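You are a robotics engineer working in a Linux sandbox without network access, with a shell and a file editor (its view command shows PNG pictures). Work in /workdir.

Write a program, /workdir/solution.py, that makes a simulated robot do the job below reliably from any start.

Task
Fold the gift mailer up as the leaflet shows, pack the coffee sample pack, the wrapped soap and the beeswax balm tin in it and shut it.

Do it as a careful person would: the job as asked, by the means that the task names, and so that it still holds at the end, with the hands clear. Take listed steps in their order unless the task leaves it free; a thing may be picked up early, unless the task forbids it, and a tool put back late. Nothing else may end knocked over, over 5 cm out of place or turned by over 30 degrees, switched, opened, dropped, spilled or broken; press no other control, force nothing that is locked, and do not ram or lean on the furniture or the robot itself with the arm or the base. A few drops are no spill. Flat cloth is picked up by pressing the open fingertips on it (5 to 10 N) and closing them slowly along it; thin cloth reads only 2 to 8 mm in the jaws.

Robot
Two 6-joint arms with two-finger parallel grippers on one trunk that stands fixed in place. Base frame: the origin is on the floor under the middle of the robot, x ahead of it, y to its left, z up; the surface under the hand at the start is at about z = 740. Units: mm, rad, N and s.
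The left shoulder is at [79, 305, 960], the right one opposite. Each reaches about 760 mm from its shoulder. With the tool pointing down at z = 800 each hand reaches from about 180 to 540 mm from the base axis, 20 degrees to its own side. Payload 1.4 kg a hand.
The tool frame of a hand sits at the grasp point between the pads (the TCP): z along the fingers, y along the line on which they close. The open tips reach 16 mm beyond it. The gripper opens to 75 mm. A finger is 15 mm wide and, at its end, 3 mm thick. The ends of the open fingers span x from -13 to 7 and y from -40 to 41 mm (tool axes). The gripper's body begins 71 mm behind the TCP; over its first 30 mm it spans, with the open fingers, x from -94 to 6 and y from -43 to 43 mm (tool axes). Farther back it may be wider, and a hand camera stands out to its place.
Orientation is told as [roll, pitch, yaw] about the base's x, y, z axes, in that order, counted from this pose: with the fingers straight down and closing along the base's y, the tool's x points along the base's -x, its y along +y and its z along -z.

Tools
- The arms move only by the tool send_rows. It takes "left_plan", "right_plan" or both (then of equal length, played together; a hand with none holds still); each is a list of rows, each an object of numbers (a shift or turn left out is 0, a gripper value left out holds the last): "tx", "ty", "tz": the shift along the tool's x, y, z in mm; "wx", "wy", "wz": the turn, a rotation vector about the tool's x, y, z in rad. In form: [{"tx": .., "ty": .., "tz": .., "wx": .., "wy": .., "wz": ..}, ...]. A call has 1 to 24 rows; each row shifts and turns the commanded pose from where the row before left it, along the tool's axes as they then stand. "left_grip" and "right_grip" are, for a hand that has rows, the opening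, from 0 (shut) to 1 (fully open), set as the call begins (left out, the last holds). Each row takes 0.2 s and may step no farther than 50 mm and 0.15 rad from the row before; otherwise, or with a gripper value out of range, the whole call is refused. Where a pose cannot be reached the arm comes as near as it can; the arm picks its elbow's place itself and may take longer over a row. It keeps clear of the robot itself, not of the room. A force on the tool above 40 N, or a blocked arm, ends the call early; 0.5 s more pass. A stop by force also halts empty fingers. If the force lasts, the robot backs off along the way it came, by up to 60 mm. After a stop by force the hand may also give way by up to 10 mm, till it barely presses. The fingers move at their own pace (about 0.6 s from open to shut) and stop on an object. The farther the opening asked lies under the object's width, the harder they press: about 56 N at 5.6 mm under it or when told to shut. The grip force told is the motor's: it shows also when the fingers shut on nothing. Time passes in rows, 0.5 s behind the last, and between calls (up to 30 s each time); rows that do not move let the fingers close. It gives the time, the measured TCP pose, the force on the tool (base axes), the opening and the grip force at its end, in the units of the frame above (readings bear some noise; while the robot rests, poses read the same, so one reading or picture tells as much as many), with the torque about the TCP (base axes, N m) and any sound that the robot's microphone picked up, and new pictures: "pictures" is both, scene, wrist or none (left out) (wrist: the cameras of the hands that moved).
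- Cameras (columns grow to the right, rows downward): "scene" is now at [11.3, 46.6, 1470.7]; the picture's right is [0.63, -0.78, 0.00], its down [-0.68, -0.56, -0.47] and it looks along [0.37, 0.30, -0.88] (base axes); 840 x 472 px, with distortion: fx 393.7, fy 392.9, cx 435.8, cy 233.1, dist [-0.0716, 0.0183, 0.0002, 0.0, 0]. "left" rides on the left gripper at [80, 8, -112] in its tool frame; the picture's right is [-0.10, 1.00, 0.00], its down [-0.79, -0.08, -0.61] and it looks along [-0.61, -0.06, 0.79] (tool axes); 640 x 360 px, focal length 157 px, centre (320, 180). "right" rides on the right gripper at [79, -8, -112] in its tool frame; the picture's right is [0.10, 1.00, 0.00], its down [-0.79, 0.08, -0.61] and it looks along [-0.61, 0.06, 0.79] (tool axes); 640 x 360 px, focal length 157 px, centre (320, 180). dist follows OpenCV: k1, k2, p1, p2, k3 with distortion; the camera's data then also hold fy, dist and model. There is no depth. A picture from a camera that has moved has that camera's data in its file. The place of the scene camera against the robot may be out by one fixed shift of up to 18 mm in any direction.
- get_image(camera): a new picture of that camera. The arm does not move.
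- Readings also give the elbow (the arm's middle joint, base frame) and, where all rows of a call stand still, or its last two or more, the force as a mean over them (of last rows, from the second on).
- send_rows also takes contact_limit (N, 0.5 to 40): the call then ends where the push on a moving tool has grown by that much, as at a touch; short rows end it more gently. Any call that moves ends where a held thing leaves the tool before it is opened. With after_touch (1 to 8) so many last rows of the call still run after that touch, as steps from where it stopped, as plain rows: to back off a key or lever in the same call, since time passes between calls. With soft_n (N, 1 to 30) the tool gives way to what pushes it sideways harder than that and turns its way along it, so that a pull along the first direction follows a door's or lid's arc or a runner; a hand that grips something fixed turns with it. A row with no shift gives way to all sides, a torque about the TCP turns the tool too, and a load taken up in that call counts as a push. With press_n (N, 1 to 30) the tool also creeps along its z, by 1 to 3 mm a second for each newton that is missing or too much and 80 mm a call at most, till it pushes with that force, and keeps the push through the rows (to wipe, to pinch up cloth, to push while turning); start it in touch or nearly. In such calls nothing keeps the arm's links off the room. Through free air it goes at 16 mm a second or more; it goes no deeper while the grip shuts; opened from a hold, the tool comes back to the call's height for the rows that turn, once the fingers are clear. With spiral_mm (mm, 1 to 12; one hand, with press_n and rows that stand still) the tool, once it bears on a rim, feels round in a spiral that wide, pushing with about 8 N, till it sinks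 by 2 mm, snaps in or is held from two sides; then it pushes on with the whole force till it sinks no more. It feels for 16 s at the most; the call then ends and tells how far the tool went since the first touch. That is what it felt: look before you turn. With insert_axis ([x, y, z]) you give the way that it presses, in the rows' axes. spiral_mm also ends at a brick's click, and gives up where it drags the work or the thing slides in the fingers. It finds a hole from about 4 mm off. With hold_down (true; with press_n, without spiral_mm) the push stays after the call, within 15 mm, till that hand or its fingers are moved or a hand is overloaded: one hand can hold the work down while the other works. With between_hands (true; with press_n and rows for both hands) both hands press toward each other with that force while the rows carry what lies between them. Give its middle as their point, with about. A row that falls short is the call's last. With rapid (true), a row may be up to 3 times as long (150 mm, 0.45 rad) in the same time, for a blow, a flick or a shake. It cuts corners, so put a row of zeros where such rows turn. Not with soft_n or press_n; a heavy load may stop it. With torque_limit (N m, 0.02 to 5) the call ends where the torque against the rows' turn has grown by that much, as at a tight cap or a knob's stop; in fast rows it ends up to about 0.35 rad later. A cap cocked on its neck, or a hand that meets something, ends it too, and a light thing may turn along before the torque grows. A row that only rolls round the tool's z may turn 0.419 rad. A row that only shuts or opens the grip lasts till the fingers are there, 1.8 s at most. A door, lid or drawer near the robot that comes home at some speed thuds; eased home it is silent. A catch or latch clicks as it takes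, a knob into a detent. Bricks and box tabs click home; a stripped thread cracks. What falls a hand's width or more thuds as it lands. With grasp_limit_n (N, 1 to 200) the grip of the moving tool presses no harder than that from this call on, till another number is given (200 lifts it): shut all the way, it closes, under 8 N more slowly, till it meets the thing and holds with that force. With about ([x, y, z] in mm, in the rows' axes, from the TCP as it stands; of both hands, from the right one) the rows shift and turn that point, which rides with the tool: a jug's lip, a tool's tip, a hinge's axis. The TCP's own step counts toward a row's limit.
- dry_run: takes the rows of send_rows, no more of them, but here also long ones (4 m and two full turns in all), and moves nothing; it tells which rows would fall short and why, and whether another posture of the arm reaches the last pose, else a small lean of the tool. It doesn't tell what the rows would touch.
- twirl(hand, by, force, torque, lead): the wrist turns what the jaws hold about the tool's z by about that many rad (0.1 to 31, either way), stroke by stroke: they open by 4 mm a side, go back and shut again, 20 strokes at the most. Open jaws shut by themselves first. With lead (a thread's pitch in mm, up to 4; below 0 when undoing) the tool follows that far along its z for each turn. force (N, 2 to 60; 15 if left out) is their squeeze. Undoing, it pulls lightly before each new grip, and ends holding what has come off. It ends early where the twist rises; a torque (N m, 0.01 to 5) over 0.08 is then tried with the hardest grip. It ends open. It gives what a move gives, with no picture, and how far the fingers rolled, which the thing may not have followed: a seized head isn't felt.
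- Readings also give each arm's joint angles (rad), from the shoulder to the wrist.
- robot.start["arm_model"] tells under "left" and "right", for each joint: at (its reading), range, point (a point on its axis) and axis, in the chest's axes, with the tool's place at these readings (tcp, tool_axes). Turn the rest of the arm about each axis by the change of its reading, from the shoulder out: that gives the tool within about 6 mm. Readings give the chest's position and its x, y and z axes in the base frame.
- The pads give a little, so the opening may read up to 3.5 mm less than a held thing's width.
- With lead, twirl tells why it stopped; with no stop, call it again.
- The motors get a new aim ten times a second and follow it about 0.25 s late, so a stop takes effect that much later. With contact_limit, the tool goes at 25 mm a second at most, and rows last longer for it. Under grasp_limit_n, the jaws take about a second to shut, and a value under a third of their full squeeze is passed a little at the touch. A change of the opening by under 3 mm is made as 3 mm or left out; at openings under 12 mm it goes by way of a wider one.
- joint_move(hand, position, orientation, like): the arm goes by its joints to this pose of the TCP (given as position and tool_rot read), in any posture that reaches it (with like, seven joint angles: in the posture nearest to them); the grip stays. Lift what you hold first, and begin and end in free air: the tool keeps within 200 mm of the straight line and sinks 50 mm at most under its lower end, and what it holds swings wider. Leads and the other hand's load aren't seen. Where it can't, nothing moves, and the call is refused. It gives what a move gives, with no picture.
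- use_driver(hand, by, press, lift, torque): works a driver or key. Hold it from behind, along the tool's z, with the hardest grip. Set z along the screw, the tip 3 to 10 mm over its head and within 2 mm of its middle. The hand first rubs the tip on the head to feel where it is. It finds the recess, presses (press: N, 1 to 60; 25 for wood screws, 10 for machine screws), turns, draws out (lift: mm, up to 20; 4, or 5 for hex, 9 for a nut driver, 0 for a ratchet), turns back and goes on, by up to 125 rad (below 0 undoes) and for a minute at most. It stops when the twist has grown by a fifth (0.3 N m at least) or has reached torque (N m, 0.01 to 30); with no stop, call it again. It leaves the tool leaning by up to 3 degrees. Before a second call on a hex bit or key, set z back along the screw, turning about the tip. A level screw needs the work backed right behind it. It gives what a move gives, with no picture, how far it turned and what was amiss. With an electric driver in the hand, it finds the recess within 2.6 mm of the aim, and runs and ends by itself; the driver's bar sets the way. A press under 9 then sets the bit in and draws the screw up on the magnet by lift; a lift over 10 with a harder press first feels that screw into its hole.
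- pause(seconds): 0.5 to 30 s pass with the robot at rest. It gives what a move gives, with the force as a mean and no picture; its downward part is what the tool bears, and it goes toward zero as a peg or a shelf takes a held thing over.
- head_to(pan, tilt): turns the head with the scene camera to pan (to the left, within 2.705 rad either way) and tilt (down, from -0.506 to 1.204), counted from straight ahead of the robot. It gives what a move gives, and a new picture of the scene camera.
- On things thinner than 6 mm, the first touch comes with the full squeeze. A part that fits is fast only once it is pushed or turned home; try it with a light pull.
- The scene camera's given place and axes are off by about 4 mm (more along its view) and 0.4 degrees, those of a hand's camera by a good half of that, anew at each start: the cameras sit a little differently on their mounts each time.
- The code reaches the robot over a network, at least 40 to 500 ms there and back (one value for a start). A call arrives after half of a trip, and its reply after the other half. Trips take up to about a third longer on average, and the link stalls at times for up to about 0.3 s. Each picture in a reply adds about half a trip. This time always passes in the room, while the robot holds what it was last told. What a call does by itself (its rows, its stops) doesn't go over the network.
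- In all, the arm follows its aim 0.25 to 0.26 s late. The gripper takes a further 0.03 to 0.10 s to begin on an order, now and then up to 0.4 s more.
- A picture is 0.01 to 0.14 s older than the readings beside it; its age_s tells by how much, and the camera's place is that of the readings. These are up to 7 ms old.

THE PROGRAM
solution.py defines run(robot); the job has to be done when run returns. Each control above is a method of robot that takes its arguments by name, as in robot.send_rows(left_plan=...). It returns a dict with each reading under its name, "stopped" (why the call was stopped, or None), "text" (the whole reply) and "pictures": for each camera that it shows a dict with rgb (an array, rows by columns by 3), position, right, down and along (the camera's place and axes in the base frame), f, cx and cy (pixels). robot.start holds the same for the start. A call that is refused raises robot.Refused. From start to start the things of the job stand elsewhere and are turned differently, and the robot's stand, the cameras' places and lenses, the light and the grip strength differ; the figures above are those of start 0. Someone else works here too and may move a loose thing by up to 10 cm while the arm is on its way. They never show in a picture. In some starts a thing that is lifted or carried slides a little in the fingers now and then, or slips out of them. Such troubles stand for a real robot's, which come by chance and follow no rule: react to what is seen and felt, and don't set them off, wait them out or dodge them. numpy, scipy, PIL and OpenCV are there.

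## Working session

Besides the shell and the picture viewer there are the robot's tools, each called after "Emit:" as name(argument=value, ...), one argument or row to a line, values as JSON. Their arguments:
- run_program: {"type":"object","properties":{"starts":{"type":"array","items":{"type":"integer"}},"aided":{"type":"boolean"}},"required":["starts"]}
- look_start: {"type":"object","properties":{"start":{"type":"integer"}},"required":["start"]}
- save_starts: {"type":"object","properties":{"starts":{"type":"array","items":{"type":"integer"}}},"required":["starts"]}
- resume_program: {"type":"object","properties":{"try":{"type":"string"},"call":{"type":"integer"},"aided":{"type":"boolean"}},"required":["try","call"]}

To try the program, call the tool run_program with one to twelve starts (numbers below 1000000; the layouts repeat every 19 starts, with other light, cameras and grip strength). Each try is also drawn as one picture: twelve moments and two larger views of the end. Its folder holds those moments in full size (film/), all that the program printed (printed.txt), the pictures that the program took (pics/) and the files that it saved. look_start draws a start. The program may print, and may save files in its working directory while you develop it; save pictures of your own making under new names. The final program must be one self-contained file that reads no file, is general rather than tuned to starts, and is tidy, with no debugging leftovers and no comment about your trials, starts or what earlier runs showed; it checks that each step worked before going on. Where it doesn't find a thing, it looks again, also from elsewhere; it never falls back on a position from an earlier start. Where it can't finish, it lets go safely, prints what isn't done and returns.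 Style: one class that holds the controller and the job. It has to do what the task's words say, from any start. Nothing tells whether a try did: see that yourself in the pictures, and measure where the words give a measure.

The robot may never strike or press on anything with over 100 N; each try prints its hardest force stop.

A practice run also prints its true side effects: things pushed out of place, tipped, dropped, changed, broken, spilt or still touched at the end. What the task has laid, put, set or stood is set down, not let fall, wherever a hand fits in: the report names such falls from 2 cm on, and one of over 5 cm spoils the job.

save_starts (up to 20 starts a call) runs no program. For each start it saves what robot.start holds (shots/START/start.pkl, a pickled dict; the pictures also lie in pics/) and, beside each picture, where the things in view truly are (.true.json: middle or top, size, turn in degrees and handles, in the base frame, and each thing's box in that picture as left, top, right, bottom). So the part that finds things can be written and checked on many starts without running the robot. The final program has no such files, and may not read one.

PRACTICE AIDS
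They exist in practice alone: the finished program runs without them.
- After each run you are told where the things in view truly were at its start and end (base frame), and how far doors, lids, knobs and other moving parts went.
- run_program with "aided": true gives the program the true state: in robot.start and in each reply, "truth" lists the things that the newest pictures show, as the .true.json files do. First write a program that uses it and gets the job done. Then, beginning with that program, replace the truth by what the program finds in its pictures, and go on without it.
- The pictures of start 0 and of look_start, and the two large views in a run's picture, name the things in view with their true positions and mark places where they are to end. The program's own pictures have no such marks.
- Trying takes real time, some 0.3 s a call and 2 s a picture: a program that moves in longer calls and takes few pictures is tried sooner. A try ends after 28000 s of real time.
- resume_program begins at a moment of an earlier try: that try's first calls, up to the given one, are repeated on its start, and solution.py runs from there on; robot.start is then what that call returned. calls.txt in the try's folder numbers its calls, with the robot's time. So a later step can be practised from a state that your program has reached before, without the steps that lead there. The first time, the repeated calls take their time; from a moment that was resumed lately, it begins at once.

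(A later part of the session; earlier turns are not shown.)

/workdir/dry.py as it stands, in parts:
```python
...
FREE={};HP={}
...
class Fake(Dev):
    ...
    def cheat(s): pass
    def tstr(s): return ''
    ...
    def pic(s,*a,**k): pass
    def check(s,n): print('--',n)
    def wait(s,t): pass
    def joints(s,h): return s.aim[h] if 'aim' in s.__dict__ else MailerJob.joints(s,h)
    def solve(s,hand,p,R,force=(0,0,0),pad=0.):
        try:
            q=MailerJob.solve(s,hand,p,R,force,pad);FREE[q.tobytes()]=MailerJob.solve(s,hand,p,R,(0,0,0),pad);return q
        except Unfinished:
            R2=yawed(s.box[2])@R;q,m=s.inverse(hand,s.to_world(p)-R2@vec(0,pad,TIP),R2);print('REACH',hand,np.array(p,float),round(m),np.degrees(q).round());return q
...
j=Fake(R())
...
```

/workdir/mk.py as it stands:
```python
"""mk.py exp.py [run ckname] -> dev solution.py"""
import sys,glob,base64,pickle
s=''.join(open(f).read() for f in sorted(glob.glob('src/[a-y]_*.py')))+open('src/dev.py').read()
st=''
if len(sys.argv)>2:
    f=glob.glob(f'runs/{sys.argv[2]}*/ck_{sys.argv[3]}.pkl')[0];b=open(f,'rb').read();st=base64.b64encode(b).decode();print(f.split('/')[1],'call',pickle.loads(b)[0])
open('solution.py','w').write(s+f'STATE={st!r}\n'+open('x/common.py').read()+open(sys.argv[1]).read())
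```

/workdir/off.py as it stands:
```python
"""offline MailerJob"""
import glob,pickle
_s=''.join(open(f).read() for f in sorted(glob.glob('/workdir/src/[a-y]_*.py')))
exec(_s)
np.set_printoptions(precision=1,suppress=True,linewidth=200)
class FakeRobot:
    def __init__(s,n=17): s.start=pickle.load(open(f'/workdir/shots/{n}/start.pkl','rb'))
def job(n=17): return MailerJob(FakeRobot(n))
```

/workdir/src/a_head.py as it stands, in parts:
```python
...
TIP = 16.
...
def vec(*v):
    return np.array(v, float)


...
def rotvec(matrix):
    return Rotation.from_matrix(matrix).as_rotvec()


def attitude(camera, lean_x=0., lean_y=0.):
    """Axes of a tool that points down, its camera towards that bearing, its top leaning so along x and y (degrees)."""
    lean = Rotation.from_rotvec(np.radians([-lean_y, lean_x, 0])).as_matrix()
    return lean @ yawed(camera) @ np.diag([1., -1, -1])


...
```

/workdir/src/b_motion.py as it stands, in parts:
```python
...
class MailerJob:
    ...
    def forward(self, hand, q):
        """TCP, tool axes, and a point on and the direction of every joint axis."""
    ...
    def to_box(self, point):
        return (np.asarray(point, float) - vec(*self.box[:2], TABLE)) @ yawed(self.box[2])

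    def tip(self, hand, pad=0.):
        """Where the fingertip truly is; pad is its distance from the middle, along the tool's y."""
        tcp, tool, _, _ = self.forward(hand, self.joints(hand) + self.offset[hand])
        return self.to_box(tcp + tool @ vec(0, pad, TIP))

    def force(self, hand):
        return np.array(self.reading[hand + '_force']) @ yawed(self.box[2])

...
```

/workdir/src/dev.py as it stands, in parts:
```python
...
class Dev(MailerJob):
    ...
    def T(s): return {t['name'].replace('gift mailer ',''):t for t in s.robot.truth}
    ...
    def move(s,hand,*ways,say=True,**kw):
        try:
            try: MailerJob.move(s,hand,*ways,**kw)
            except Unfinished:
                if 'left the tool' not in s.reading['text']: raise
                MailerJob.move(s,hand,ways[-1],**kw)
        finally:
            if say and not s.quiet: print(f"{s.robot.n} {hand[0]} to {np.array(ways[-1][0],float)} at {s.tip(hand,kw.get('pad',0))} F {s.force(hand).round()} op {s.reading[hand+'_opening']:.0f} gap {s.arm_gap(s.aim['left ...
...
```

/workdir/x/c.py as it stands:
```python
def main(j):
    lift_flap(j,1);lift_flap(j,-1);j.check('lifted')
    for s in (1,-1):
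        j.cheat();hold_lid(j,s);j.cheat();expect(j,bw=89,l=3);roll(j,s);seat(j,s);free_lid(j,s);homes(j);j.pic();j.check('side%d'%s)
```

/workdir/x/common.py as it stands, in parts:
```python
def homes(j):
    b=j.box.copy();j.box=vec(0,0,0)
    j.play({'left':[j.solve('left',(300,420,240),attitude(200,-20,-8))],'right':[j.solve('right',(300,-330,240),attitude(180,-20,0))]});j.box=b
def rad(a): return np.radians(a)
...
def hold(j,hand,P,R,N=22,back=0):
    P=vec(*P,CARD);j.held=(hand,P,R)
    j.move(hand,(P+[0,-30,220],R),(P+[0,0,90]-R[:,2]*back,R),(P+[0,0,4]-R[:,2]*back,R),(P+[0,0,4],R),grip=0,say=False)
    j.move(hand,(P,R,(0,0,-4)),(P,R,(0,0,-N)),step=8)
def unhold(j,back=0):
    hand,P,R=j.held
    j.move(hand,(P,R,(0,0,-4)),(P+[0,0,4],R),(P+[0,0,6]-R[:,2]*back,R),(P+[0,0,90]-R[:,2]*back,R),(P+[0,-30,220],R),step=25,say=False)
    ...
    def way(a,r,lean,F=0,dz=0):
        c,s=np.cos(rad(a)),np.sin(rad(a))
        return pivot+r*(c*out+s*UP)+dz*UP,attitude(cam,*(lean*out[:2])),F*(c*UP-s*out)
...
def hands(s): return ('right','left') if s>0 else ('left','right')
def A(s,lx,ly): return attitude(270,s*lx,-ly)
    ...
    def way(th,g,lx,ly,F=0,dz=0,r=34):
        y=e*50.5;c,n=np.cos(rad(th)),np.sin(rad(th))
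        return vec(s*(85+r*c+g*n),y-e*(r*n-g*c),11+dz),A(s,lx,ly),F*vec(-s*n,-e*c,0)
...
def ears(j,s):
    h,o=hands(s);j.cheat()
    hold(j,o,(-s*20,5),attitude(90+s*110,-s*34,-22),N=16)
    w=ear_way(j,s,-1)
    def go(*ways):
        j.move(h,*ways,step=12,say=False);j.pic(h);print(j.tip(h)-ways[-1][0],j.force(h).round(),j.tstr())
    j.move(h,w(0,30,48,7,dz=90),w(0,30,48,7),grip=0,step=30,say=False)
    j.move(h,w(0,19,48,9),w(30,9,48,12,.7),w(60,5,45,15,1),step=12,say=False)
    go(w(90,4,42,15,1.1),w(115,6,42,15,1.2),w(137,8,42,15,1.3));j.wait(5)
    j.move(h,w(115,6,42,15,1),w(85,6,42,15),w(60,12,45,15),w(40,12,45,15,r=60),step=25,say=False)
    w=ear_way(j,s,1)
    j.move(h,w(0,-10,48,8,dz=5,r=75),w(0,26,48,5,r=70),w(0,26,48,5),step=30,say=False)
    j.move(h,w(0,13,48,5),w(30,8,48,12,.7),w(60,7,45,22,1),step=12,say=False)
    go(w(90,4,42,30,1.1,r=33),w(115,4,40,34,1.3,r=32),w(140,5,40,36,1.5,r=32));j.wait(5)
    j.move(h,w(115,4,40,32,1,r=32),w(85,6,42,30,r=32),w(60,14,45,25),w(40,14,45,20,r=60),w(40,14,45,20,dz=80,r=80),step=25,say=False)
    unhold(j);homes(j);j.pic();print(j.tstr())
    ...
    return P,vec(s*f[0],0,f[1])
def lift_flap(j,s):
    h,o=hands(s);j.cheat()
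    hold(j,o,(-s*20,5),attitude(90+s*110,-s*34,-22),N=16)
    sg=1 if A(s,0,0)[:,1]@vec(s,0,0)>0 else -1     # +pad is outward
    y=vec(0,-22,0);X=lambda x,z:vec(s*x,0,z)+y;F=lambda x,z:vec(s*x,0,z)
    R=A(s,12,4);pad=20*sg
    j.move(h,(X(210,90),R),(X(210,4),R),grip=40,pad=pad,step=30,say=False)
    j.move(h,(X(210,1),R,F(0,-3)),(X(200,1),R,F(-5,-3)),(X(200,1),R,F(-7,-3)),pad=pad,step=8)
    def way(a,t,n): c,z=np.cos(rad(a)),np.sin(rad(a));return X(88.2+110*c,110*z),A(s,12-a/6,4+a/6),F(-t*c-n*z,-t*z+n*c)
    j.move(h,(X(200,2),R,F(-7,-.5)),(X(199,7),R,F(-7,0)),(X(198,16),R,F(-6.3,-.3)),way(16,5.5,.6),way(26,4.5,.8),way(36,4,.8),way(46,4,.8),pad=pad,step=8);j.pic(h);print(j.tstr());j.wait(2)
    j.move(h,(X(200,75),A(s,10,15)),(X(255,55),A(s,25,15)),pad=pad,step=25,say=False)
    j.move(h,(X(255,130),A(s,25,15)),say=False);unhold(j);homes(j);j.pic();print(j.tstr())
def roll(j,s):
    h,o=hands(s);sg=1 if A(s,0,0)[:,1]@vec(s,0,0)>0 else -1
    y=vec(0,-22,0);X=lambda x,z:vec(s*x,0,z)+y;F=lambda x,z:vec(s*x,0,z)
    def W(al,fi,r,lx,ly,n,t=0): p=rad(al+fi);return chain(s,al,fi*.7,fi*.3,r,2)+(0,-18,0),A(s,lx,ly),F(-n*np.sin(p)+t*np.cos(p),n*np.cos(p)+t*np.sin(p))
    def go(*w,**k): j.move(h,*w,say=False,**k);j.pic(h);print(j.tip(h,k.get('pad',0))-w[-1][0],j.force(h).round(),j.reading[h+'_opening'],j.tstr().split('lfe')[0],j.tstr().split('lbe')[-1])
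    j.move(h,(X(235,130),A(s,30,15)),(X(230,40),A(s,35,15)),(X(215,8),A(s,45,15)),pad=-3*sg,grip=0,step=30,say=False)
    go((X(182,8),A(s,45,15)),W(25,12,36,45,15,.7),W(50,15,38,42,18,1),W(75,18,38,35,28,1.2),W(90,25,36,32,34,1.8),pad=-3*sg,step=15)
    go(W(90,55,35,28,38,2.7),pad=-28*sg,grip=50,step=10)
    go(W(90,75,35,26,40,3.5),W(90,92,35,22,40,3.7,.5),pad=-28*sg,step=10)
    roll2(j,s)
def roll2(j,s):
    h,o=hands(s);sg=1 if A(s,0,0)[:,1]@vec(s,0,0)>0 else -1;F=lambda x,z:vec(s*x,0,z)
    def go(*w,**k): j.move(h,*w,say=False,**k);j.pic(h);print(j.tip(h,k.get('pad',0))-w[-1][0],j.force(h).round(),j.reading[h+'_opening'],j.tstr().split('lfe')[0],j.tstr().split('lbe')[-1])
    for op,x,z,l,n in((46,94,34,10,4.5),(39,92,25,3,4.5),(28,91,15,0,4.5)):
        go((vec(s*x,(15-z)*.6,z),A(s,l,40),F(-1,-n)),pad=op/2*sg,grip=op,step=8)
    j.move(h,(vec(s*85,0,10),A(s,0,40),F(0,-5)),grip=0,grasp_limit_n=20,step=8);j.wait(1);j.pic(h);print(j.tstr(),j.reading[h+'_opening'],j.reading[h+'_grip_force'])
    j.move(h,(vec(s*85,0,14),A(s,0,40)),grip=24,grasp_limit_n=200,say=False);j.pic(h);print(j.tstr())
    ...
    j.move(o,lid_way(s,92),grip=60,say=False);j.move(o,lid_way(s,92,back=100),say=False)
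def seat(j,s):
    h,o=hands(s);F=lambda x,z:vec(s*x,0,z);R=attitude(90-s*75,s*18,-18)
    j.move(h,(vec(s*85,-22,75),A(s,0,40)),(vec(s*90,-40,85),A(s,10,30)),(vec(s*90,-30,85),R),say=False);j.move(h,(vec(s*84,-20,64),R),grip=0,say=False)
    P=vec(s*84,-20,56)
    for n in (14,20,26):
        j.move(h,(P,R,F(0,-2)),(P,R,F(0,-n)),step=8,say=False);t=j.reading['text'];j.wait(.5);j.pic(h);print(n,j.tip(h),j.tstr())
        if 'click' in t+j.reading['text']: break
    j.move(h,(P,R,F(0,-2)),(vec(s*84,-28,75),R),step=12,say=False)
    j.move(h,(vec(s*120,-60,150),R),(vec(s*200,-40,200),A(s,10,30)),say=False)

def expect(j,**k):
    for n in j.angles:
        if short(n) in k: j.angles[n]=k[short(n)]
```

```bash
cd /workdir; sed -i 's/hold(j,o,(-s\*20,5),attitude(90+s\*110,-s\*34,-22),N=16)/hold(j,o,(-s*30,-3),A(-s,12,27),N=16)/' x/common.py; python mk.py x/c.py 041 ears; CLEAR=3 python dry.py
```

```text
041_start17 call 122
REACH right [ 30.  -33.  222.7] -2 [ 58.  58.  21.  74. 103.  47.]
REACH right [ 30.  -33.  222.7] -2 [ 58.  58.  21.  74. 103.  47.]
-- lifted
HIT ['left'] [array([-73.,  43., 120.])] (1, 'left lid wing:finger', 0, np.float64(0.0))
-- side1
HIT ['right'] [array([ 74.,  44., 100.])] (-1, 'lid:finger', 0, np.float64(0.5))
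HIT ['right'] [array([ 74.,  44., 100.])] (2, 'lid:finger', 0, np.float64(0.0))
-- side-1
```

Emit:
resume_program(
  try="041_start17",
  call=122,
  aided=true,
)

```text
start 17: the program ran to its end; ended at 334 s after 12 calls; force stops 0; side effects: none; picture: runs/057_start17/film.png
truly, at the start (base frame, mm): gift mailer middle [367.0, 133.0, 741.0], turned -81.0 degrees; coffee sample pack middle [437.0, -128.0, 756.0], turned -81.0 degrees; gift mailer inside top [371.0, 134.0, 743.0], turned -81.0 degrees; wrapped soap middle [351.0, -141.0, 756.0], turned -81.0 degrees; beeswax balm tin middle [279.0, -152.0, 756.0], turned -81.0 degrees; goods board middle [363.0, -139.0, 744.0], turned -81.0 degrees; gift mailer front wall middle [293.0, 122.0, 741.0], turned to 0.0 degrees (shut 90.0, open 0.0); gift mailer right inner wall middle [393.0, -39.0, 741.0], turned to 0.0 degrees (shut 90.0, open 0.0); gift mailer right front ear middle [310.0, 17.0, 741.0], turned to -0.0 degrees (shut 90.0, open 0.0); gift mailer right wall top middle [389.0, -10.0, 741.0], turned to -0.0 degrees (shut 90.0, open 0.0); gift mailer left front ear middle [278.0, 227.0, 741.0], turned to -0.0 degrees (shut 90.0, open 0.0); gift mailer right outer wall middle [384.0, 19.0, 741.0], turned to -0.0 degrees (shut 90.0, open 0.0); gift mailer left outer wall middle [349.0, 247.0, 741.0], turned to -0.0 degrees (shut 90.0, open 0.0); gift mailer left wall top middle [345.0, 276.0, 741.0], turned to -0.0 degrees (shut 90.0, open 0.0); gift mailer back wall middle [442.0, 144.0, 741.0], turned to -0.0 degrees (shut 90.0, open 0.0); gift mailer right back ear middle [456.0, 39.0, 741.0], turned to 0.0 degrees (shut 90.0, open 0.0)
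truly, at the end (base frame, mm): gift mailer middle [392.0, 208.0, 741.0], turned -83.0 degrees; coffee sample pack middle [437.0, -128.0, 756.0], turned -81.0 degrees; gift mailer inside top [396.0, 208.0, 743.0], turned -83.0 degrees; wrapped soap middle [351.0, -141.0, 756.0], turned -81.0 degrees; beeswax balm tin middle [279.0, -152.0, 756.0], turned -81.0 degrees; gift mailer left lid wing middle [458.0, 313.0, 838.0], turned to 0.1 degrees (shut 90.0, open 0.0); gift mailer left front ear middle [348.0, 294.0, 769.0], turned to 74.3 degrees (shut 90.0, open 0.0); gift mailer left inner wall middle [369.0, 380.0, 742.0], turned to -0.0 degrees (shut 90.0, open 0.0); gift mailer left wall top middle [373.0, 352.0, 742.0], turned to 0.0 degrees (shut 90.0, open 0.0); gift mailer left back ear middle [416.0, 299.0, 772.0], turned to 82.8 degrees (shut 90.0, open 0.0); gift mailer left outer wall middle [377.0, 322.0, 742.0], turned to 0.0 degrees (shut 90.0, open 0.0); gift mailer tuck flap middle [481.0, 220.0, 905.0], turned to 26.3 degrees (shut 90.0, open 0.0); gift mailer lid middle [470.0, 218.0, 837.0], turned to -0.6 degrees (shut 90.0, open 0.0); gift mailer front wall middle [340.0, 201.0, 767.0], turned to 81.8 degrees (shut 90.0, open 0.0); goods board middle [363.0, -139.0, 744.0], turned -81.0 degrees; yellow t-shirt middle [537.0, -385.0, 773.0], its own corners (two of the hem, then the upper outer ends) [[540.0, -451.0, 741.0], [542.0, -395.0, 741.0], [635.0, -357.0, 741.0], [459.0, -443.0, 746.0]], the middle of its top edge [543.0, -303.0, 742.0], 20% lying open
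truly, parts that move: gift mailer front wall turns from 90 (shut) to 0 (open) degrees: 0 at the start, 0 to 81.8 on the way, 81.8 at the end; gift mailer right inner wall turns from 90 (shut) to 0 (open) degrees: 0 at the start, 0 to 0.2 on the way, 0.2 at the end; gift mailer right front ear turns from 90 (shut) to 0 (open) degrees: -0 at the start, -0 to 80.2 on the way, 80.1 at the end; gift mailer right wall top turns from 90 (shut) to 0 (open) degrees: -0 at the start, -0 to 0.1 on the way, 0 at the end; gift mailer left front ear turns from 90 (shut) to 0 (open) degrees: -0 at the start, -0 to 74.3 on the way, 74.3 at the end; gift mailer right outer wall turns from 90 (shut) to 0 (open) degrees: -0 at the start, -0 to 1 on the way, 1 at the end; gift mailer left outer wall turns from 90 (shut) to 0 (open) degrees: -0 at the start, -0 to -0 on the way, 0 at the end; gift mailer left wall top turns from 90 (shut) to 0 (open) degrees: -0 at the start, -0 to -0 on the way, 0 at the end
124 l to [-30.   -3.    2.7] at [-30.3  -8.3   3.6] F [-1. -1. 21.] op 0 gap 498 box 391,208,-83 fw=82 bw=73 lfe=74 lbe=83 rfe=80 rbe=82
126 r to [200. -22.   1.] at [195.3 -22.7  -1.6] F [ 7. -1.  1.] op 40 gap 89 box 391,208,-83 fw=82 bw=73 lfe=74 lbe=83 rfe=80 rbe=82
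127 r to [164.6 -22.   79.1] at [142.8 -21.1  78.4] F [ 3. -5.  1.] op 40 gap 77 box 391,208,-83 fw=82 bw=73 lfe=74 lbe=83 rfe=80 rbe=82
box 391,208,-83 fw=82 bw=73 lfe=74 lbe=83 rfe=80 rbe=82
box 392,208,-83 fw=82 tf=26 lfe=74 lbe=83
UNFINISHED the right hand cannot reach [362. 174. 963.]
```

```bash
cd /workdir; python - <<'E'
s=open('x/common.py').read()
s=s.replace("(P+[0,-30,220],R)","(P+[0,-70,170],R)")
a=s.index("    j.move(h,(X(210,90),R)");b=s.index("    j.move(h,(X(200,75)")
s=s[:a]+'''    def way(a,t,n): c,z=np.cos(rad(a)),np.sin(rad(a));return X(88.2+110*c,110*z),A(s,12-a/6,4+a/6),F(-t*c-n*z,-t*z+n*c)
    j.move(h,(X(210,90),R),grip=40,pad=pad,step=30,say=False)
    for attempt in range(4):
        j.move(h,(X(210,30),R),(X(210,4),R),pad=pad,step=30,say=False)
        j.move(h,(X(210,1),R,F(0,-3)),(X(200,1),R,F(-5,-3)),(X(200,1),R,F(-8,-1.5)),pad=pad,step=8,say=False);x0=j.tip(h,pad)[0]
        j.move(h,(X(200,2),R,F(-7.5,-.5)),(X(199,7),R,F(-7,0)),(X(198,16),R,F(-6.3,-.3)),pad=pad,step=8,say=False);print('slid',x0,j.tip(h,pad))
        if abs(j.tip(h,pad)[0]-x0)<9: break
        j.move(h,(X(198,30),R),pad=pad,step=30,say=False)
    j.move(h,way(16,5.5,.6),way(26,4.5,.8),way(36,4,.8),way(46,4,.8),pad=pad,step=8);j.pic(h);print(j.tstr());j.wait(2)
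'''+s[b:]
open('x/common.py','w').write(s)
E
python mk.py x/c.py 041 ears; CLEAR=3 python dry.py
```

```text
041_start17 call 122
-- lifted
HIT ['left'] [array([-73.,  43., 120.])] (1, 'left lid wing:finger', 0, np.float64(0.0))
-- side1
HIT ['right'] [array([ 74.,  44., 100.])] (-1, 'lid:finger', 0, np.float64(0.5))
HIT ['right'] [array([ 74.,  44., 100.])] (2, 'lid:finger', 0, np.float64(0.0))
-- side-1
```

Emit:
resume_program(
  try="041_start17",
  call=122,
  aided=true,
)

```text
start 17: the program ran to its end; ended at 434 s after 63 calls; force stops 0; side effects: parcel box lid is still touched; parcel box left dust is still touched; parcel box right roll is still touched; picture: runs/058_start17/film.png
truly, at the start (base frame, mm): gift mailer middle [367.0, 133.0, 741.0], turned -81.0 degrees; coffee sample pack middle [437.0, -128.0, 756.0], turned -81.0 degrees; gift mailer inside top [371.0, 134.0, 743.0], turned -81.0 degrees; wrapped soap middle [351.0, -141.0, 756.0], turned -81.0 degrees; beeswax balm tin middle [279.0, -152.0, 756.0], turned -81.0 degrees; goods board middle [363.0, -139.0, 744.0], turned -81.0 degrees; gift mailer front wall middle [293.0, 122.0, 741.0], turned to 0.0 degrees (shut 90.0, open 0.0); gift mailer right inner wall middle [393.0, -39.0, 741.0], turned to 0.0 degrees (shut 90.0, open 0.0); gift mailer right front ear middle [310.0, 17.0, 741.0], turned to -0.0 degrees (shut 90.0, open 0.0); gift mailer right wall top middle [389.0, -10.0, 741.0], turned to -0.0 degrees (shut 90.0, open 0.0); gift mailer left front ear middle [278.0, 227.0, 741.0], turned to -0.0 degrees (shut 90.0, open 0.0); gift mailer right outer wall middle [384.0, 19.0, 741.0], turned to -0.0 degrees (shut 90.0, open 0.0); gift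 mailer left outer wall middle [349.0, 247.0, 741.0], turned to -0.0 degrees (shut 90.0, open 0.0); gift mailer left wall top middle [345.0, 276.0, 741.0], turned to -0.0 degrees (shut 90.0, open 0.0); gift mailer back wall middle [442.0, 144.0, 741.0], turned to -0.0 degrees (shut 90.0, open 0.0); gift mailer right back ear middle [456.0, 39.0, 741.0], turned to 0.0 degrees (shut 90.0, open 0.0)
truly, at the end (base frame, mm): gift mailer middle [388.0, 214.0, 742.0], turned -83.0 degrees; coffee sample pack middle [437.0, -128.0, 756.0], turned -81.0 degrees; gift mailer inside top [392.0, 215.0, 744.0], turned -83.0 degrees; wrapped soap middle [351.0, -141.0, 756.0], turned -81.0 degrees; beeswax balm tin middle [279.0, -152.0, 756.0], turned -81.0 degrees; gift mailer right wall top middle [398.0, 130.0, 796.0], turned to 80.4 degrees (shut 90.0, open 0.0); gift mailer left lid wing middle [423.0, 316.0, 843.0], turned to 0.4 degrees (shut 90.0, open 0.0); gift mailer right front ear middle [369.0, 127.0, 768.0], turned to 89.4 degrees (shut 90.0, open 0.0); gift mailer right inner wall middle [397.0, 134.0, 771.0], turned to 98.7 degrees (shut 90.0, open 0.0); gift mailer right outer wall middle [398.0, 127.0, 769.0], turned to 89.5 degrees (shut 90.0, open 0.0); gift mailer lid middle [434.0, 220.0, 843.0], turned to 2.7 degrees (shut 90.0, open 0.0); gift mailer right lid wing middle [445.0, 125.0, 844.0], turned to 0.0 degrees (shut 90.0, open 0.0); gift mailer tuck flap middle [421.0, 219.0, 910.0], turned to 26.3 degrees (shut 90.0, open 0.0); gift mailer left back ear middle [406.0, 305.0, 767.0], turned to 82.6 degrees (shut 90.0, open 0.0); gift mailer front wall middle [338.0, 209.0, 768.0], turned to 88.5 degrees (shut 90.0, open 0.0); gift mailer back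 wall middle [437.0, 220.0, 769.0], turned to 89.6 degrees (shut 90.0, open 0.0)
truly, parts that move: gift mailer front wall turns from 90 (shut) to 0 (open) degrees: 0 at the start, 0 to 88.5 on the way, 88.5 at the end; gift mailer right inner wall turns from 90 (shut) to 0 (open) degrees: 0 at the start, 0 to 108.3 on the way, 98.7 at the end; gift mailer right front ear turns from 90 (shut) to 0 (open) degrees: -0 at the start, -0 to 90 on the way, 89.4 at the end; gift mailer right wall top turns from 90 (shut) to 0 (open) degrees: -0 at the start, -0 to 89.9 on the way, 80.4 at the end; gift mailer left front ear turns from 90 (shut) to 0 (open) degrees: -0 at the start, -0 to 74.3 on the way, 74.3 at the end; gift mailer right outer wall turns from 90 (shut) to 0 (open) degrees: -0 at the start, -0 to 90.5 on the way, 89.5 at the end; gift mailer left outer wall turns from 90 (shut) to 0 (open) degrees: -0 at the start, -0 to 2.9 on the way, 0.4 at the end; gift mailer left wall top turns from 90 (shut) to 0 (open) degrees: -0 at the start, -0.4 to 2.9 on the way, -0.2 at the end
9] F [ 3. -2.  1.] op 40 gap 77 box 391,208,-83 fw=82 bw=73 lfe=74 lbe=83 rfe=80 rbe=82 row=36 rwt=16 riw=12
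box 391,208,-83 fw=82 bw=73 lfe=74 lbe=83 rfe=80 rbe=82 row=36 rwt=16 riw=12
box 392,208,-83 fw=82 tf=26 lfe=74 lbe=83
138 r to [30.  -3.   2.7] at [33.6 -9.5  0. ] F [ 1.  0. 18.] op 0 gap 212 box 392,208,-83 fw=82 bw=73 lfe=74 lbe=83 rfe=80 rbe=82 row=15 rwt=4
slid -197.23548206570158 [-197.1  -24.6   13.6]
143 l to [-164.6  -22.    79.1] at [-149.6  -27.5   75.2] F [-1.  5. -2.] op 40 gap 82 box 392,208,-83 fw=82 bw=73 lfe=74 lbe=83 rfe=80 rbe=82 row=15 rwt=4
box 392,208,-83 fw=82 bw=73 lfe=74 lbe=83 rfe=80 rbe=82 row=15 rwt=4
box 392,208,-83 fw=82 tf=26 lfe=74 lbe=83
checkpoint lifted 150 box 392,208,-83 fw=82 tf=26 lfe=74 lbe=83
155 l to [-60.   43.2 111.2] at [-59.9  41.3 108.3] F [ 0. -1.  6.] op 2 gap 595 box 386,214,-84 fw=82 bw=89 l=4 tf=26 lfe=74 lbe=83
box 386,214,-84 fw=82 bw=89 l=4 tf=26 lfe=74 lbe=83
[-0.3 -4.4  1.1] [ 3. -1.  0.] 0.0 box 386,214,-84 bw=89 l=4 tf=26 lbe=83 rfe=90 rbe=90 row=90 rwt=14 riw=8 =83 rfe=90 rbe=90 row=90 rwt=14 riw=8
[-7.6 -5.1  4.6] [ 3. -2.  3.] 50.0 box 386,214,-84 fw=81 l=4 tf=26 lbe=83 rfe=90 rbe=90 row=90 rwt=42 riw=14 =83 rfe=90 rbe=90 row=90 rwt=42 riw=14
[ 0.2 -4.5 -2.6] [ 1. -2.  3.] 50.0 box 386,214,-84 fw=82 l=4 tf=26 lbe=83 rfe=90 rbe=90 row=90 rwt=81 riw=17 =83 rfe=90 rbe=90 row=90 rwt=81 riw=17
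[-4.4 -5.6 -6.1] [ 5. -3.  4.] 46.1 box 386,214,-84 fw=82 l=4 tf=26 lbe=83 rfe=90 rbe=90 row=90 rwt=87 riw=34 =83 rfe=90 rbe=90 row=90 rwt=87 riw=34
[-3.  -8.6 -8. ] [ 3. -1.  2.] 39.2 box 386,215,-84 fw=83 bw=89 l=4 tf=26 lbe=83 rfe=90 rbe=90 row=90 rwt=89 riw=53 =83 rfe=90 rbe=90 row=90 rwt=89 riw=53
[-0.7 -9.6 -6.2] [ 2. -3.  4.] 26.3 box 386,215,-84 fw=83 bw=89 l=4 tf=26 lbe=83 rfe=89 rbe=90 row=90 rwt=90 riw=71 =83 rfe=89 rbe=90 row=90 rwt=90 riw=71
170 r to [85.  0. 10.] at [84.7 -9.2  5.5] F [ 5. -4.  6.] op 9 gap 101 box 386,215,-84 fw=81 l=4 tf=26 lbe=83 rfe=90 rbe=90 row=90 rwt=72 riw=108
box 386,215,-84 fw=81 l=4 tf=26 lbe=83 rfe=90 rbe=90 row=90 rwt=72 riw=108 8.6 20.9
box 386,215,-84 fw=81 l=4 tf=26 lbe=83 rfe=89 rbe=90 row=90 rwt=72 riw=107
14 [ 85.9 -24.9  52.5] box 386,215,-84 fw=82 l=4 tf=26 lbe=83 rfe=90 rbe=89 row=90 rwt=79 riw=100
!! ['heard: click']
20 [ 87.7 -27.   49.6] box 386,215,-84 fw=88 l=4 tf=26 lbe=83 rfe=89 rbe=89 row=90 rwt=80 riw=99
!! ['stopped in row 11 (right hand): the arm was blocked; the commanded pose is now the measured one']
UNFINISHED the right arm was stopped
```

```bash
cd /workdir
python - <<'E'
s=open('x/common.py').read()
a=s.index("def lift_flap");b=s.index("def roll(j,s)")
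s=s[:a]+'''def lift_flap(j,s,N=10):
    h,o=hands(s);j.cheat()
    hold(j,o,(-s*30,-3),A(-s,12,27),N=20)
    sg=1 if A(s,0,0)[:,1]@vec(s,0,0)>0 else -1     # +pad is outward
    y=vec(0,-15,0);X=lambda x,z:vec(s*x,0,z)+y;F=lambda x,z:vec(s*x,0,z)
    R=A(s,15,4);pad=20*sg
    def way(a,t,n,r=110): c,z=np.cos(rad(a)),np.sin(rad(a));return X(88.2+r*c,r*z),A(s,15,4+a/6),F(-t*c-n*z,-t*z+n*c)
    j.move(h,(X(210,90),R),(X(210,4),R),grip=40,pad=pad,step=30,say=False)
    j.move(h,(X(210,1),R,F(0,-3)),(X(200,1),R,F(-5,-3)),(X(200,1),R,F(-N,-2.5)),pad=pad,step=8);x0=j.tip(h,pad)[0]
    for ways in ([(X(200,2),R,F(-N,-.5)),way(4,N,.3),way(9,N,.5)],[way(16,N-1,.5,109),way(26,N-2,.3,107)],[way(36,N-3,.3,105),way(44,N-4,.3,103)]):
        j.move(h,*ways,pad=pad,step=8,say=False);j.pic(h);print(j.tip(h,pad)-ways[-1][0],j.force(h).round(),j.tstr()[:16],j.tstr().split('rbe')[-1] if s>0 else j.tstr())
    j.wait(2);p=j.tip(h,pad)
    j.move(h,(X(s*p[0]+10,p[2]),A(s,15,12)),(X(215,p[2]),A(s,15,15)),(X(255,130),A(s,25,15)),pad=pad,step=25,say=False);j.pic(h);print(j.tstr())
    unhold(j);homes(j);j.pic()
'''+s[b:]
a=s.index("def seat");b=s.index("def expect")
s=s[:a]+'''def seat(j,s):
    h,o=hands(s);F=lambda n:vec(0,.2*n,-n);R=A(s,0,38)
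    for dx,n in ((-2.5,14),(-5,18),(0,18)):
        P=vec(j.wallx+s*dx,-15,56)
        j.move(h,(P+(0,-5,20),R),say=False);j.move(h,(P+(0,0,8),R),grip=0,say=False)
        j.move(h,(P,R,F(2)),(P,R,F(n)),step=8,say=False);t=j.reading['text'];j.wait(.5);j.pic(h);print(n,j.tip(h),j.tstr())
        t+=j.reading['text'];j.move(h,(P,R,F(2)),(P+(0,-5,20),R),step=12,say=False)
        if 'click' in t: break
    j.move(h,(vec(s*120,-60,150),R),(vec(s*200,-40,200),A(s,10,30)),say=False)
'''+s[b:]
s=s.replace("grasp_limit_n=20,step=8);j.wait(1);","grasp_limit_n=20,step=8);j.wait(1);j.wallx=j.tip(h)[0];")
open('x/common.py','w').write(s)
s=open('dry.py').read()
s=s.replace("    def wait(s,t): pass","    def wait(s,t): pass\n    def tip(s,h,pad=0.):\n        t,R,_,_=s.forward(h,FREE.get(s.aim[h].tobytes(),s.aim[h])+s.offset[h]);return s.to_box(t+R@vec(0,pad,TIP))")
open('dry.py','w').write(s)
E
python mk.py x/c.py 041 ears; CLEAR=1 python dry.py
```

```text
041_start17 call 122
-- lifted
-- side1
HIT ['right'] [array([ 74.,  44., 100.])] (-1, 'lid:finger', 0, np.float64(0.5))
GUARD ['left'] [array([-82.5, -15. ,  56. ])] arm 98 platform 15
GUARD ['left'] [array([-82.5, -20. ,  76. ])] arm 98 platform 15
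GUARD ['left'] [array([-80., -15.,  56.])] arm 96 platform 5
GUARD ['left'] [array([-80., -20.,  76.])] arm 96 platform 5
GUARD ['left'] [array([-85., -15.,  56.])] arm 101 platform 4
GUARD ['left'] [array([-85., -20.,  76.])] arm 100 platform 4
-- side-1
```

```bash
cd /workdir; sed -i 's/F=lambda n:vec(0,.2\*n,-n);R=A(s,0,38)/F=lambda n:vec(0,.25*n,-n);R=A(s,0,35)/; s/P=vec(j.wallx+s\*dx,-15,56)/P=vec(j.wallx+s*dx,-20,56)/' x/common.py; python mk.py x/c.py 041 ears; CLEAR=6 python dry.py
```

```text
041_start17 call 122
-- lifted
HIT ['left'] [array([-73.,  52., 120.])] (3, 'left lid wing:finger', 0, np.float64(1.0))
HIT ['left'] [array([-73.,  43., 120.])] (1, 'left lid wing:finger', 0, np.float64(0.0))
-- side1
HIT ['right'] [array([ 74.,  44., 100.])] (-1, 'lid:finger', 0, np.float64(0.5))
HIT ['right'] [array([ 74.,  44., 100.])] (2, 'lid:finger', 0, np.float64(0.0))
GUARD ['left'] [array([-80., -20.,  56.])] arm 96 platform 14
GUARD ['left'] [array([-80., -25.,  76.])] arm 96 platform 14
GUARD ['left'] [array([-85., -20.,  56.])] arm 101 platform 13
GUARD ['left'] [array([-85., -25.,  76.])] arm 101 platform 13
-- side-1
```

Emit:
resume_program(
  try="041_start17",
  call=122,
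  aided=true,
)

```text
start 17: the program ran to its end; ended at 348 s after 18 calls; force stops 0; side effects: none; picture: runs/059_start17/film.png
truly, at the start (base frame, mm): gift mailer middle [367.0, 133.0, 741.0], turned -81.0 degrees; coffee sample pack middle [437.0, -128.0, 756.0], turned -81.0 degrees; gift mailer inside top [371.0, 134.0, 743.0], turned -81.0 degrees; wrapped soap middle [351.0, -141.0, 756.0], turned -81.0 degrees; beeswax balm tin middle [279.0, -152.0, 756.0], turned -81.0 degrees; goods board middle [363.0, -139.0, 744.0], turned -81.0 degrees; gift mailer front wall middle [293.0, 122.0, 741.0], turned to 0.0 degrees (shut 90.0, open 0.0); gift mailer right inner wall middle [393.0, -39.0, 741.0], turned to 0.0 degrees (shut 90.0, open 0.0); gift mailer right front ear middle [310.0, 17.0, 741.0], turned to -0.0 degrees (shut 90.0, open 0.0); gift mailer right wall top middle [389.0, -10.0, 741.0], turned to -0.0 degrees (shut 90.0, open 0.0); gift mailer left front ear middle [278.0, 227.0, 741.0], turned to -0.0 degrees (shut 90.0, open 0.0); gift mailer right outer wall middle [384.0, 19.0, 741.0], turned to -0.0 degrees (shut 90.0, open 0.0); gift mailer left outer wall middle [349.0, 247.0, 741.0], turned to -0.0 degrees (shut 90.0, open 0.0); gift mailer left wall top middle [345.0, 276.0, 741.0], turned to -0.0 degrees (shut 90.0, open 0.0); gift mailer back wall middle [442.0, 144.0, 741.0], turned to -0.0 degrees (shut 90.0, open 0.0); gift mailer right back ear middle [456.0, 39.0, 741.0], turned to 0.0 degrees (shut 90.0, open 0.0)
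truly, at the end (base frame, mm): gift mailer middle [393.0, 209.0, 741.0], turned -83.0 degrees; coffee sample pack middle [437.0, -128.0, 756.0], turned -81.0 degrees; gift mailer inside top [397.0, 210.0, 743.0], turned -83.0 degrees; gift mailer front wall middle [340.0, 202.0, 767.0], turned to 81.8 degrees (shut 90.0, open 0.0); gift mailer right front ear middle [373.0, 117.0, 769.0], turned to 80.1 degrees (shut 90.0, open 0.0); gift mailer right back ear middle [440.0, 127.0, 772.0], turned to 82.5 degrees (shut 90.0, open 0.0); gift mailer back wall middle [449.0, 216.0, 767.0], turned to 73.1 degrees (shut 90.0, open 0.0); gift mailer right outer wall middle [408.0, 95.0, 743.0], turned to 4.1 degrees (shut 90.0, open 0.0); gift mailer right wall top middle [411.0, 66.0, 747.0], turned to 19.8 degrees (shut 90.0, open 0.0); gift mailer left front ear middle [349.0, 295.0, 769.0], turned to 74.3 degrees (shut 90.0, open 0.0); gift mailer lid middle [471.0, 219.0, 837.0], turned to -0.6 degrees (shut 90.0, open 0.0); gift mailer left back ear middle [417.0, 301.0, 772.0], turned to 82.8 degrees (shut 90.0, open 0.0); gift mailer right lid wing middle [483.0, 124.0, 838.0], turned to 0.0 degrees (shut 90.0, open 0.0); gift mailer right inner wall middle [415.0, 41.0, 761.0], turned to 6.0 degrees (shut 90.0, open 0.0); gift mailer left outer wall middle [378.0, 323.0, 742.0], turned to 0.0 degrees (shut 90.0, open 0.0); gift mailer left lid wing middle [459.0, 314.0, 838.0], turned to 0.1 degrees (shut 90.0, open 0.0)
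truly, parts that move: gift mailer front wall turns from 90 (shut) to 0 (open) degrees: 0 at the start, 0 to 81.8 on the way, 81.8 at the end; gift mailer right inner wall turns from 90 (shut) to 0 (open) degrees: 0 at the start, 0 to 19.4 on the way, 6 at the end; gift mailer right front ear turns from 90 (shut) to 0 (open) degrees: -0 at the start, -0 to 80.2 on the way, 80.1 at the end; gift mailer right wall top turns from 90 (shut) to 0 (open) degrees: -0 at the start, -0 to 41.3 on the way, 19.8 at the end; gift mailer left front ear turns from 90 (shut) to 0 (open) degrees: -0 at the start, -0 to 74.3 on the way, 74.3 at the end; gift mailer right outer wall turns from 90 (shut) to 0 (open) degrees: -0 at the start, -0 to 17.2 on the way, 4.1 at the end; gift mailer left outer wall turns from 90 (shut) to 0 (open) degrees: -0 at the start, -0 to -0 on the way, 0 at the end; gift mailer left wall top turns from 90 (shut) to 0 (open) degrees: -0 at the start, -0 to -0 on the way, 0 at the end
124 l to [-30.   -3.    2.7] at [-33.7 -13.3   1.7] F [-1. -2. 26.] op 0 gap 500 box 391,208,-83 fw=82 bw=73 lfe=74 lbe=83 rfe=80 rbe=82
126 r to [200. -15.   1.] at [193.8 -16.7  -1.3] F [12. -4.  2.] op 41 gap 78 box 391,208,-83 fw=82 bw=73 lfe=74 lbe=83 rfe=80 rbe=82
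[-4.4 -1.5 -2.8] [ 6.  5. -1.] box 391,208,-83  =82 row=2 rwt=8 riw=7
[-17.7  -4.7  -2.6] [1. 1. 1.] box 391,208,-83  =82 row=8 rwt=34 riw=19
[-10.6  -4.7 -13.7] [ 2. -0.  0.] box 391,208,-83  =82 row=17 rwt=41 riw=18
box 392,208,-83 fw=82 bw=73 lfe=74 lbe=83 rfe=80 rbe=82
!! ['stopped in row 21 (right hand): the arm was blocked (hand on something outside); the commanded pose is now the measured one']
140 r to [30.  -3.   2.7] at [25.4 -4.6  7. ] F [-1.  1. -0.] op 0 gap 166 box 393,209,-83 fw=82 bw=73 lfe=74 lbe=83 rfe=80 rbe=82 row=4 rwt=20 riw=6
UNFINISHED the right arm was stopped
```

```bash
cd /workdir
python - <<'E'
s=open('x/common.py').read()
s=s.replace("(P+[0,0,4]-R[:,2]*back,R),(P+[0,0,4],R),grip=0,say=False)\n    j.move(hand,(P,R,(0,0,-4))","(P+[0,0,18],R),grip=0,say=False)\n    j.move(hand,(P+[0,0,2],R),(P,R,(0,0,-4))")
s=s.replace("def lift_flap(j,s,N=10)","def lift_flap(j,s,N=9.5)")
s=s.replace("(X(230,40),A(s,35,15)),(X(215,8),A(s,45,15)),pad=-3*sg,grip=0,step=30,say=False)\n    go((X(182,8),A(s,45,15)),W(25,12,36,45,15,.7),W(50,15,38,42,18,1),W(75,18,38,35,28,1.2),W(90,25,36,32,34,1.8)","(X(230,40),A(s,35,15)),(X(215,10),A(s,45,15)),pad=-3*sg,grip=0,step=30,say=False)\n    go((X(182,10),A(s,45,15)),W(20,26,36,45,15,.7),W(50,28,38,42,18,1),W(75,30,38,35,28,1.2),W(90,35,36,32,34,1.8)")
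open('x/common.py','w').write(s)
s=open('src/dev.py').read()
s=s.replace("                if 'left the tool' not in s.reading['text']: raise\n","                if not s.reading['stopped']: raise\n")
open('src/dev.py','w').write(s)
E
python mk.py x/c.py 041 ears; CLEAR=1 python dry.py
```

```text
041_start17 call 122
-- lifted
-- side1
HIT ['right'] [array([ 74.,  44., 100.])] (-1, 'lid:finger', 0, np.float64(0.5))
GUARD ['left'] [array([-80., -20.,  56.])] arm 96 platform 14
GUARD ['left'] [array([-80., -25.,  76.])] arm 96 platform 14
GUARD ['left'] [array([-85., -20.,  56.])] arm 101 platform 13
GUARD ['left'] [array([-85., -25.,  76.])] arm 101 platform 13
-- side-1
```

Emit:
resume_program(
  try="041_start17",
  call=122,
  aided=true,
)

```text
start 17: the program ran to its end; ended at 354 s after 19 calls; force stops 0; side effects: parcel box is still touched; picture: runs/060_start17/film.png
truly, at the start (base frame, mm): gift mailer middle [367.0, 133.0, 741.0], turned -81.0 degrees; coffee sample pack middle [437.0, -128.0, 756.0], turned -81.0 degrees; gift mailer inside top [371.0, 134.0, 743.0], turned -81.0 degrees; wrapped soap middle [351.0, -141.0, 756.0], turned -81.0 degrees; beeswax balm tin middle [279.0, -152.0, 756.0], turned -81.0 degrees; goods board middle [363.0, -139.0, 744.0], turned -81.0 degrees; gift mailer front wall middle [293.0, 122.0, 741.0], turned to 0.0 degrees (shut 90.0, open 0.0); gift mailer right inner wall middle [393.0, -39.0, 741.0], turned to 0.0 degrees (shut 90.0, open 0.0); gift mailer right front ear middle [310.0, 17.0, 741.0], turned to -0.0 degrees (shut 90.0, open 0.0); gift mailer right wall top middle [389.0, -10.0, 741.0], turned to -0.0 degrees (shut 90.0, open 0.0); gift mailer left front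 ear middle [278.0, 227.0, 741.0], turned to -0.0 degrees (shut 90.0, open 0.0); gift mailer right outer wall middle [384.0, 19.0, 741.0], turned to -0.0 degrees (shut 90.0, open 0.0); gift mailer left outer wall middle [349.0, 247.0, 741.0], turned to -0.0 degrees (shut 90.0, open 0.0); gift mailer left wall top middle [345.0, 276.0, 741.0], turned to -0.0 degrees (shut 90.0, open 0.0); gift mailer back wall middle [442.0, 144.0, 741.0], turned to -0.0 degrees (shut 90.0, open 0.0); gift mailer right back ear middle [456.0, 39.0, 741.0], turned to 0.0 degrees (shut 90.0, open 0.0)
truly, at the end (base frame, mm): gift mailer middle [393.0, 210.0, 741.0], turned -83.0 degrees; coffee sample pack middle [437.0, -128.0, 756.0], turned -81.0 degrees; gift mailer inside top [397.0, 210.0, 743.0], turned -83.0 degrees; gift mailer front wall middle [341.0, 203.0, 767.0], turned to 81.8 degrees (shut 90.0, open 0.0); gift mailer right front ear middle [373.0, 118.0, 769.0], turned to 80.1 degrees (shut 90.0, open 0.0); gift mailer right back ear middle [440.0, 127.0, 772.0], turned to 82.4 degrees (shut 90.0, open 0.0); gift mailer back wall middle [449.0, 217.0, 767.0], turned to 73.0 degrees (shut 90.0, open 0.0); gift mailer right outer wall middle [408.0, 96.0, 742.0], turned to 0.0 degrees (shut 90.0, open 0.0); gift mailer right wall top middle [412.0, 66.0, 742.0], turned to 11.5 degrees (shut 90.0, open 0.0); gift mailer left front ear middle [349.0, 295.0, 769.0], turned to 74.3 degrees (shut 90.0, open 0.0); gift mailer lid middle [471.0, 220.0, 837.0], turned to -0.6 degrees (shut 90.0, open 0.0); gift mailer left back ear middle [418.0, 301.0, 772.0], turned to 82.8 degrees (shut 90.0, open 0.0); gift mailer right lid wing middle [484.0, 125.0, 838.0], turned to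 0.0 degrees (shut 90.0, open 0.0); gift mailer right inner wall middle [415.0, 39.0, 751.0], turned to 6.6 degrees (shut 90.0, open 0.0); gift mailer left outer wall middle [378.0, 324.0, 742.0], turned to 0.0 degrees (shut 90.0, open 0.0); gift mailer left lid wing middle [459.0, 315.0, 838.0], turned to 0.1 degrees (shut 90.0, open 0.0)
truly, parts that move: gift mailer front wall turns from 90 (shut) to 0 (open) degrees: 0 at the start, 0 to 81.8 on the way, 81.8 at the end; gift mailer right inner wall turns from 90 (shut) to 0 (open) degrees: 0 at the start, 0 to 25 on the way, 6.6 at the end; gift mailer right front ear turns from 90 (shut) to 0 (open) degrees: -0 at the start, -0 to 80.2 on the way, 80.1 at the end; gift mailer right wall top turns from 90 (shut) to 0 (open) degrees: -0 at the start, -0 to 34 on the way, 11.5 at the end; gift mailer left front ear turns from 90 (shut) to 0 (open) degrees: -0 at the start, -0 to 74.3 on the way, 74.3 at the end; gift mailer right outer wall turns from 90 (shut) to 0 (open) degrees: -0 at the start, -0 to 2.8 on the way, 0 at the end; gift mailer left outer wall turns from 90 (shut) to 0 (open) degrees: -0 at the start, -0 to -0 on the way, 0 at the end; gift mailer left wall top turns from 90 (shut) to 0 (open) degrees: -0 at the start, -0 to -0 on the way, 0 at the end
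124 l to [-30.   -3.    2.7] at [-33.2  -9.9   2.1] F [ 1. -0. 22.] op 0 gap 500 box 391,208,-83 fw=82 bw=73 lfe=74 lbe=83 rfe=80 rbe=82
126 r to [200. -15.   1.] at [194.1 -16.   -0.5] F [5. 7. 1.] op 41 gap 80 box 391,208,-83 fw=82 bw=73 lfe=74 lbe=83 rfe=80 rbe=82
[-3.9 -0.6 -3.1] [6. 2. 1.] box 391,208,-83  =82 row=3 rwt=6 riw=5
[-12.9  -0.6  -0.3] [1. 6. 3.] box 391,208,-83  =82 rwt=34 riw=25
[-17.5  -6.6 -10.7] [-0.  1. -1.] box 391,208,-83  =82 rwt=12 riw=7
box 391,208,-83 fw=82 bw=73 lfe=74 lbe=83 rfe=80 rbe=82
!! ['stopped in row 24 (right hand): the arm was blocked (hand on something outside); the commanded pose is now the measured one']
!! ['stopped in row 20 (right hand): the arm was blocked (hand on something outside); the commanded pose is now the measured one']
141 r to [30.  -3.   2.7] at [23.4 -1.7  6.9] F [-1.  1.  0.] op 0 gap 168 box 393,210,-83 fw=82 bw=73 lfe=74 lbe=83 rfe=80 rbe=82 rwt=12 riw=7
UNFINISHED the right arm was stopped
```

```bash
cd /workdir; cat > t5.py <<'E'
from off import *
exec(open('x/common.py').read())
j=job()
def case(n,box,h,P,R,F):
    j.box=vec(*box);a=j.solve(h,P,R);b=j.solve(h,P,R,F);fa,fb=j.forward(h,a),j.forward(h,b)
    print(f'{n:16}',np.linalg.norm(fa[0]-fb[0]).round(),np.linalg.norm(rotvec(fa[1].T@fb[1])).round(2),np.degrees(b-a))
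B=(391,208,-83)
case('041 ok',B,'right',(20,0,2.7),attitude(0,40,0),(0,0,-16))
case('055 BLOCK',(387,212,-83),'right',(20,0,2.7),attitude(-20,32,-28),(0,0,-16))
case('056 BLOCK',B,'right',(20,5,2.7),attitude(-20,34,-22),(0,0,-16))
case('058 ok',B,'right',(30,-3,2.7),A(1,12,27),(0,0,-16))
case('059 BLOCK',B,'right',(30,-3,2.7),A(1,12,27),(0,0,-20))
case('058 seat BLOCK',B,'right',(84,-20,56),attitude(15,18,-18),(0,0,-20))
case('054 seat ok',B,'right',(84,-12,56),A(1,0,40),(0,0,-20))
case('left ok',B,'left',(-30,-3,2.7),A(-1,12,27),(0,0,-20))
case('left ok',B,'left',(-20,5,2.7),attitude(200,-34,-22),(0,0,-16))
case('028 ok',(380,180,12),'left',(0,35,2.7),attitude(180,-5,28),(0,0,-22))
case('028 ok?',(380,180,12),'right',(-112,-12,2.7),attitude(-102,-42,-12),(0,0,-22))
case('lift ok',B,'right',(200,-15,1),A(1,15,4),(-10,0,-2.5))
E
python t5.py; grep -l "blocked" runs/*/printed.txt | while read f; do echo $f $(grep -c blocked $f) $(grep -m1 blocked $f | cut -c1-110); done
```

```text
041 ok           123.0 0.34 [ 0.   6.5  3.8  8.5  4.9 -0. ]
055 BLOCK        146.0 0.41 [ 0.   6.6  4.  13.  -1.3  1. ]
056 BLOCK        142.0 0.4 [ 0.   6.6  4.  12.3  0.3  0.6]
058 ok           119.0 0.33 [ 0.   6.4  3.7  8.4 -0.6 -0.8]
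059 BLOCK        147.0 0.41 [ 0.   8.   4.7 10.4 -0.7 -1. ]
058 seat BLOCK   130.0 0.39 [ 0.   7.3  4.5  9.9 -4.5  1.9]
054 seat ok      131.0 0.39 [ 0.   7.3  4.5  9.7 -6.7 -0. ]
left ok          91.0 0.31 [ 0.   4.4  3.   9.9  2.8 -1. ]
left ok          81.0 0.28 [0.  3.6 2.4 9.4 4.5 0.6]
028 ok           63.0 0.23 [ 0.   4.6  2.4  0.4 11.2 -2.6]
028 ok?          135.0 0.41 [  0.    7.3   4.1  10.3 -11.7   3.4]
lift ok          54.0 0.19 [ 2.7  0.  -0.9 -6.6 -7.7  2.3]
runs/032_start17/printed.txt 1 !! ['stopped in row 23 (right hand): the arm was blocked (hand on something outside); the commanded pose is no
runs/055_start17/printed.txt 1 !! ['stopped in row 20 (right hand): the arm was blocked (hand on something outside); the commanded pose is no
runs/056_start17/printed.txt 1 !! ['stopped in row 20 (right hand): the arm was blocked (hand on something outside); the commanded pose is no
runs/058_start17/printed.txt 1 !! ['stopped in row 11 (right hand): the arm was blocked; the commanded pose is now the measured one']
runs/059_start17/printed.txt 1 !! ['stopped in row 21 (right hand): the arm was blocked (hand on something outside); the commanded pose is no
runs/060_start17/printed.txt 2 !! ['stopped in row 24 (right hand): the arm was blocked (hand on something outside); the commanded pose is no
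```

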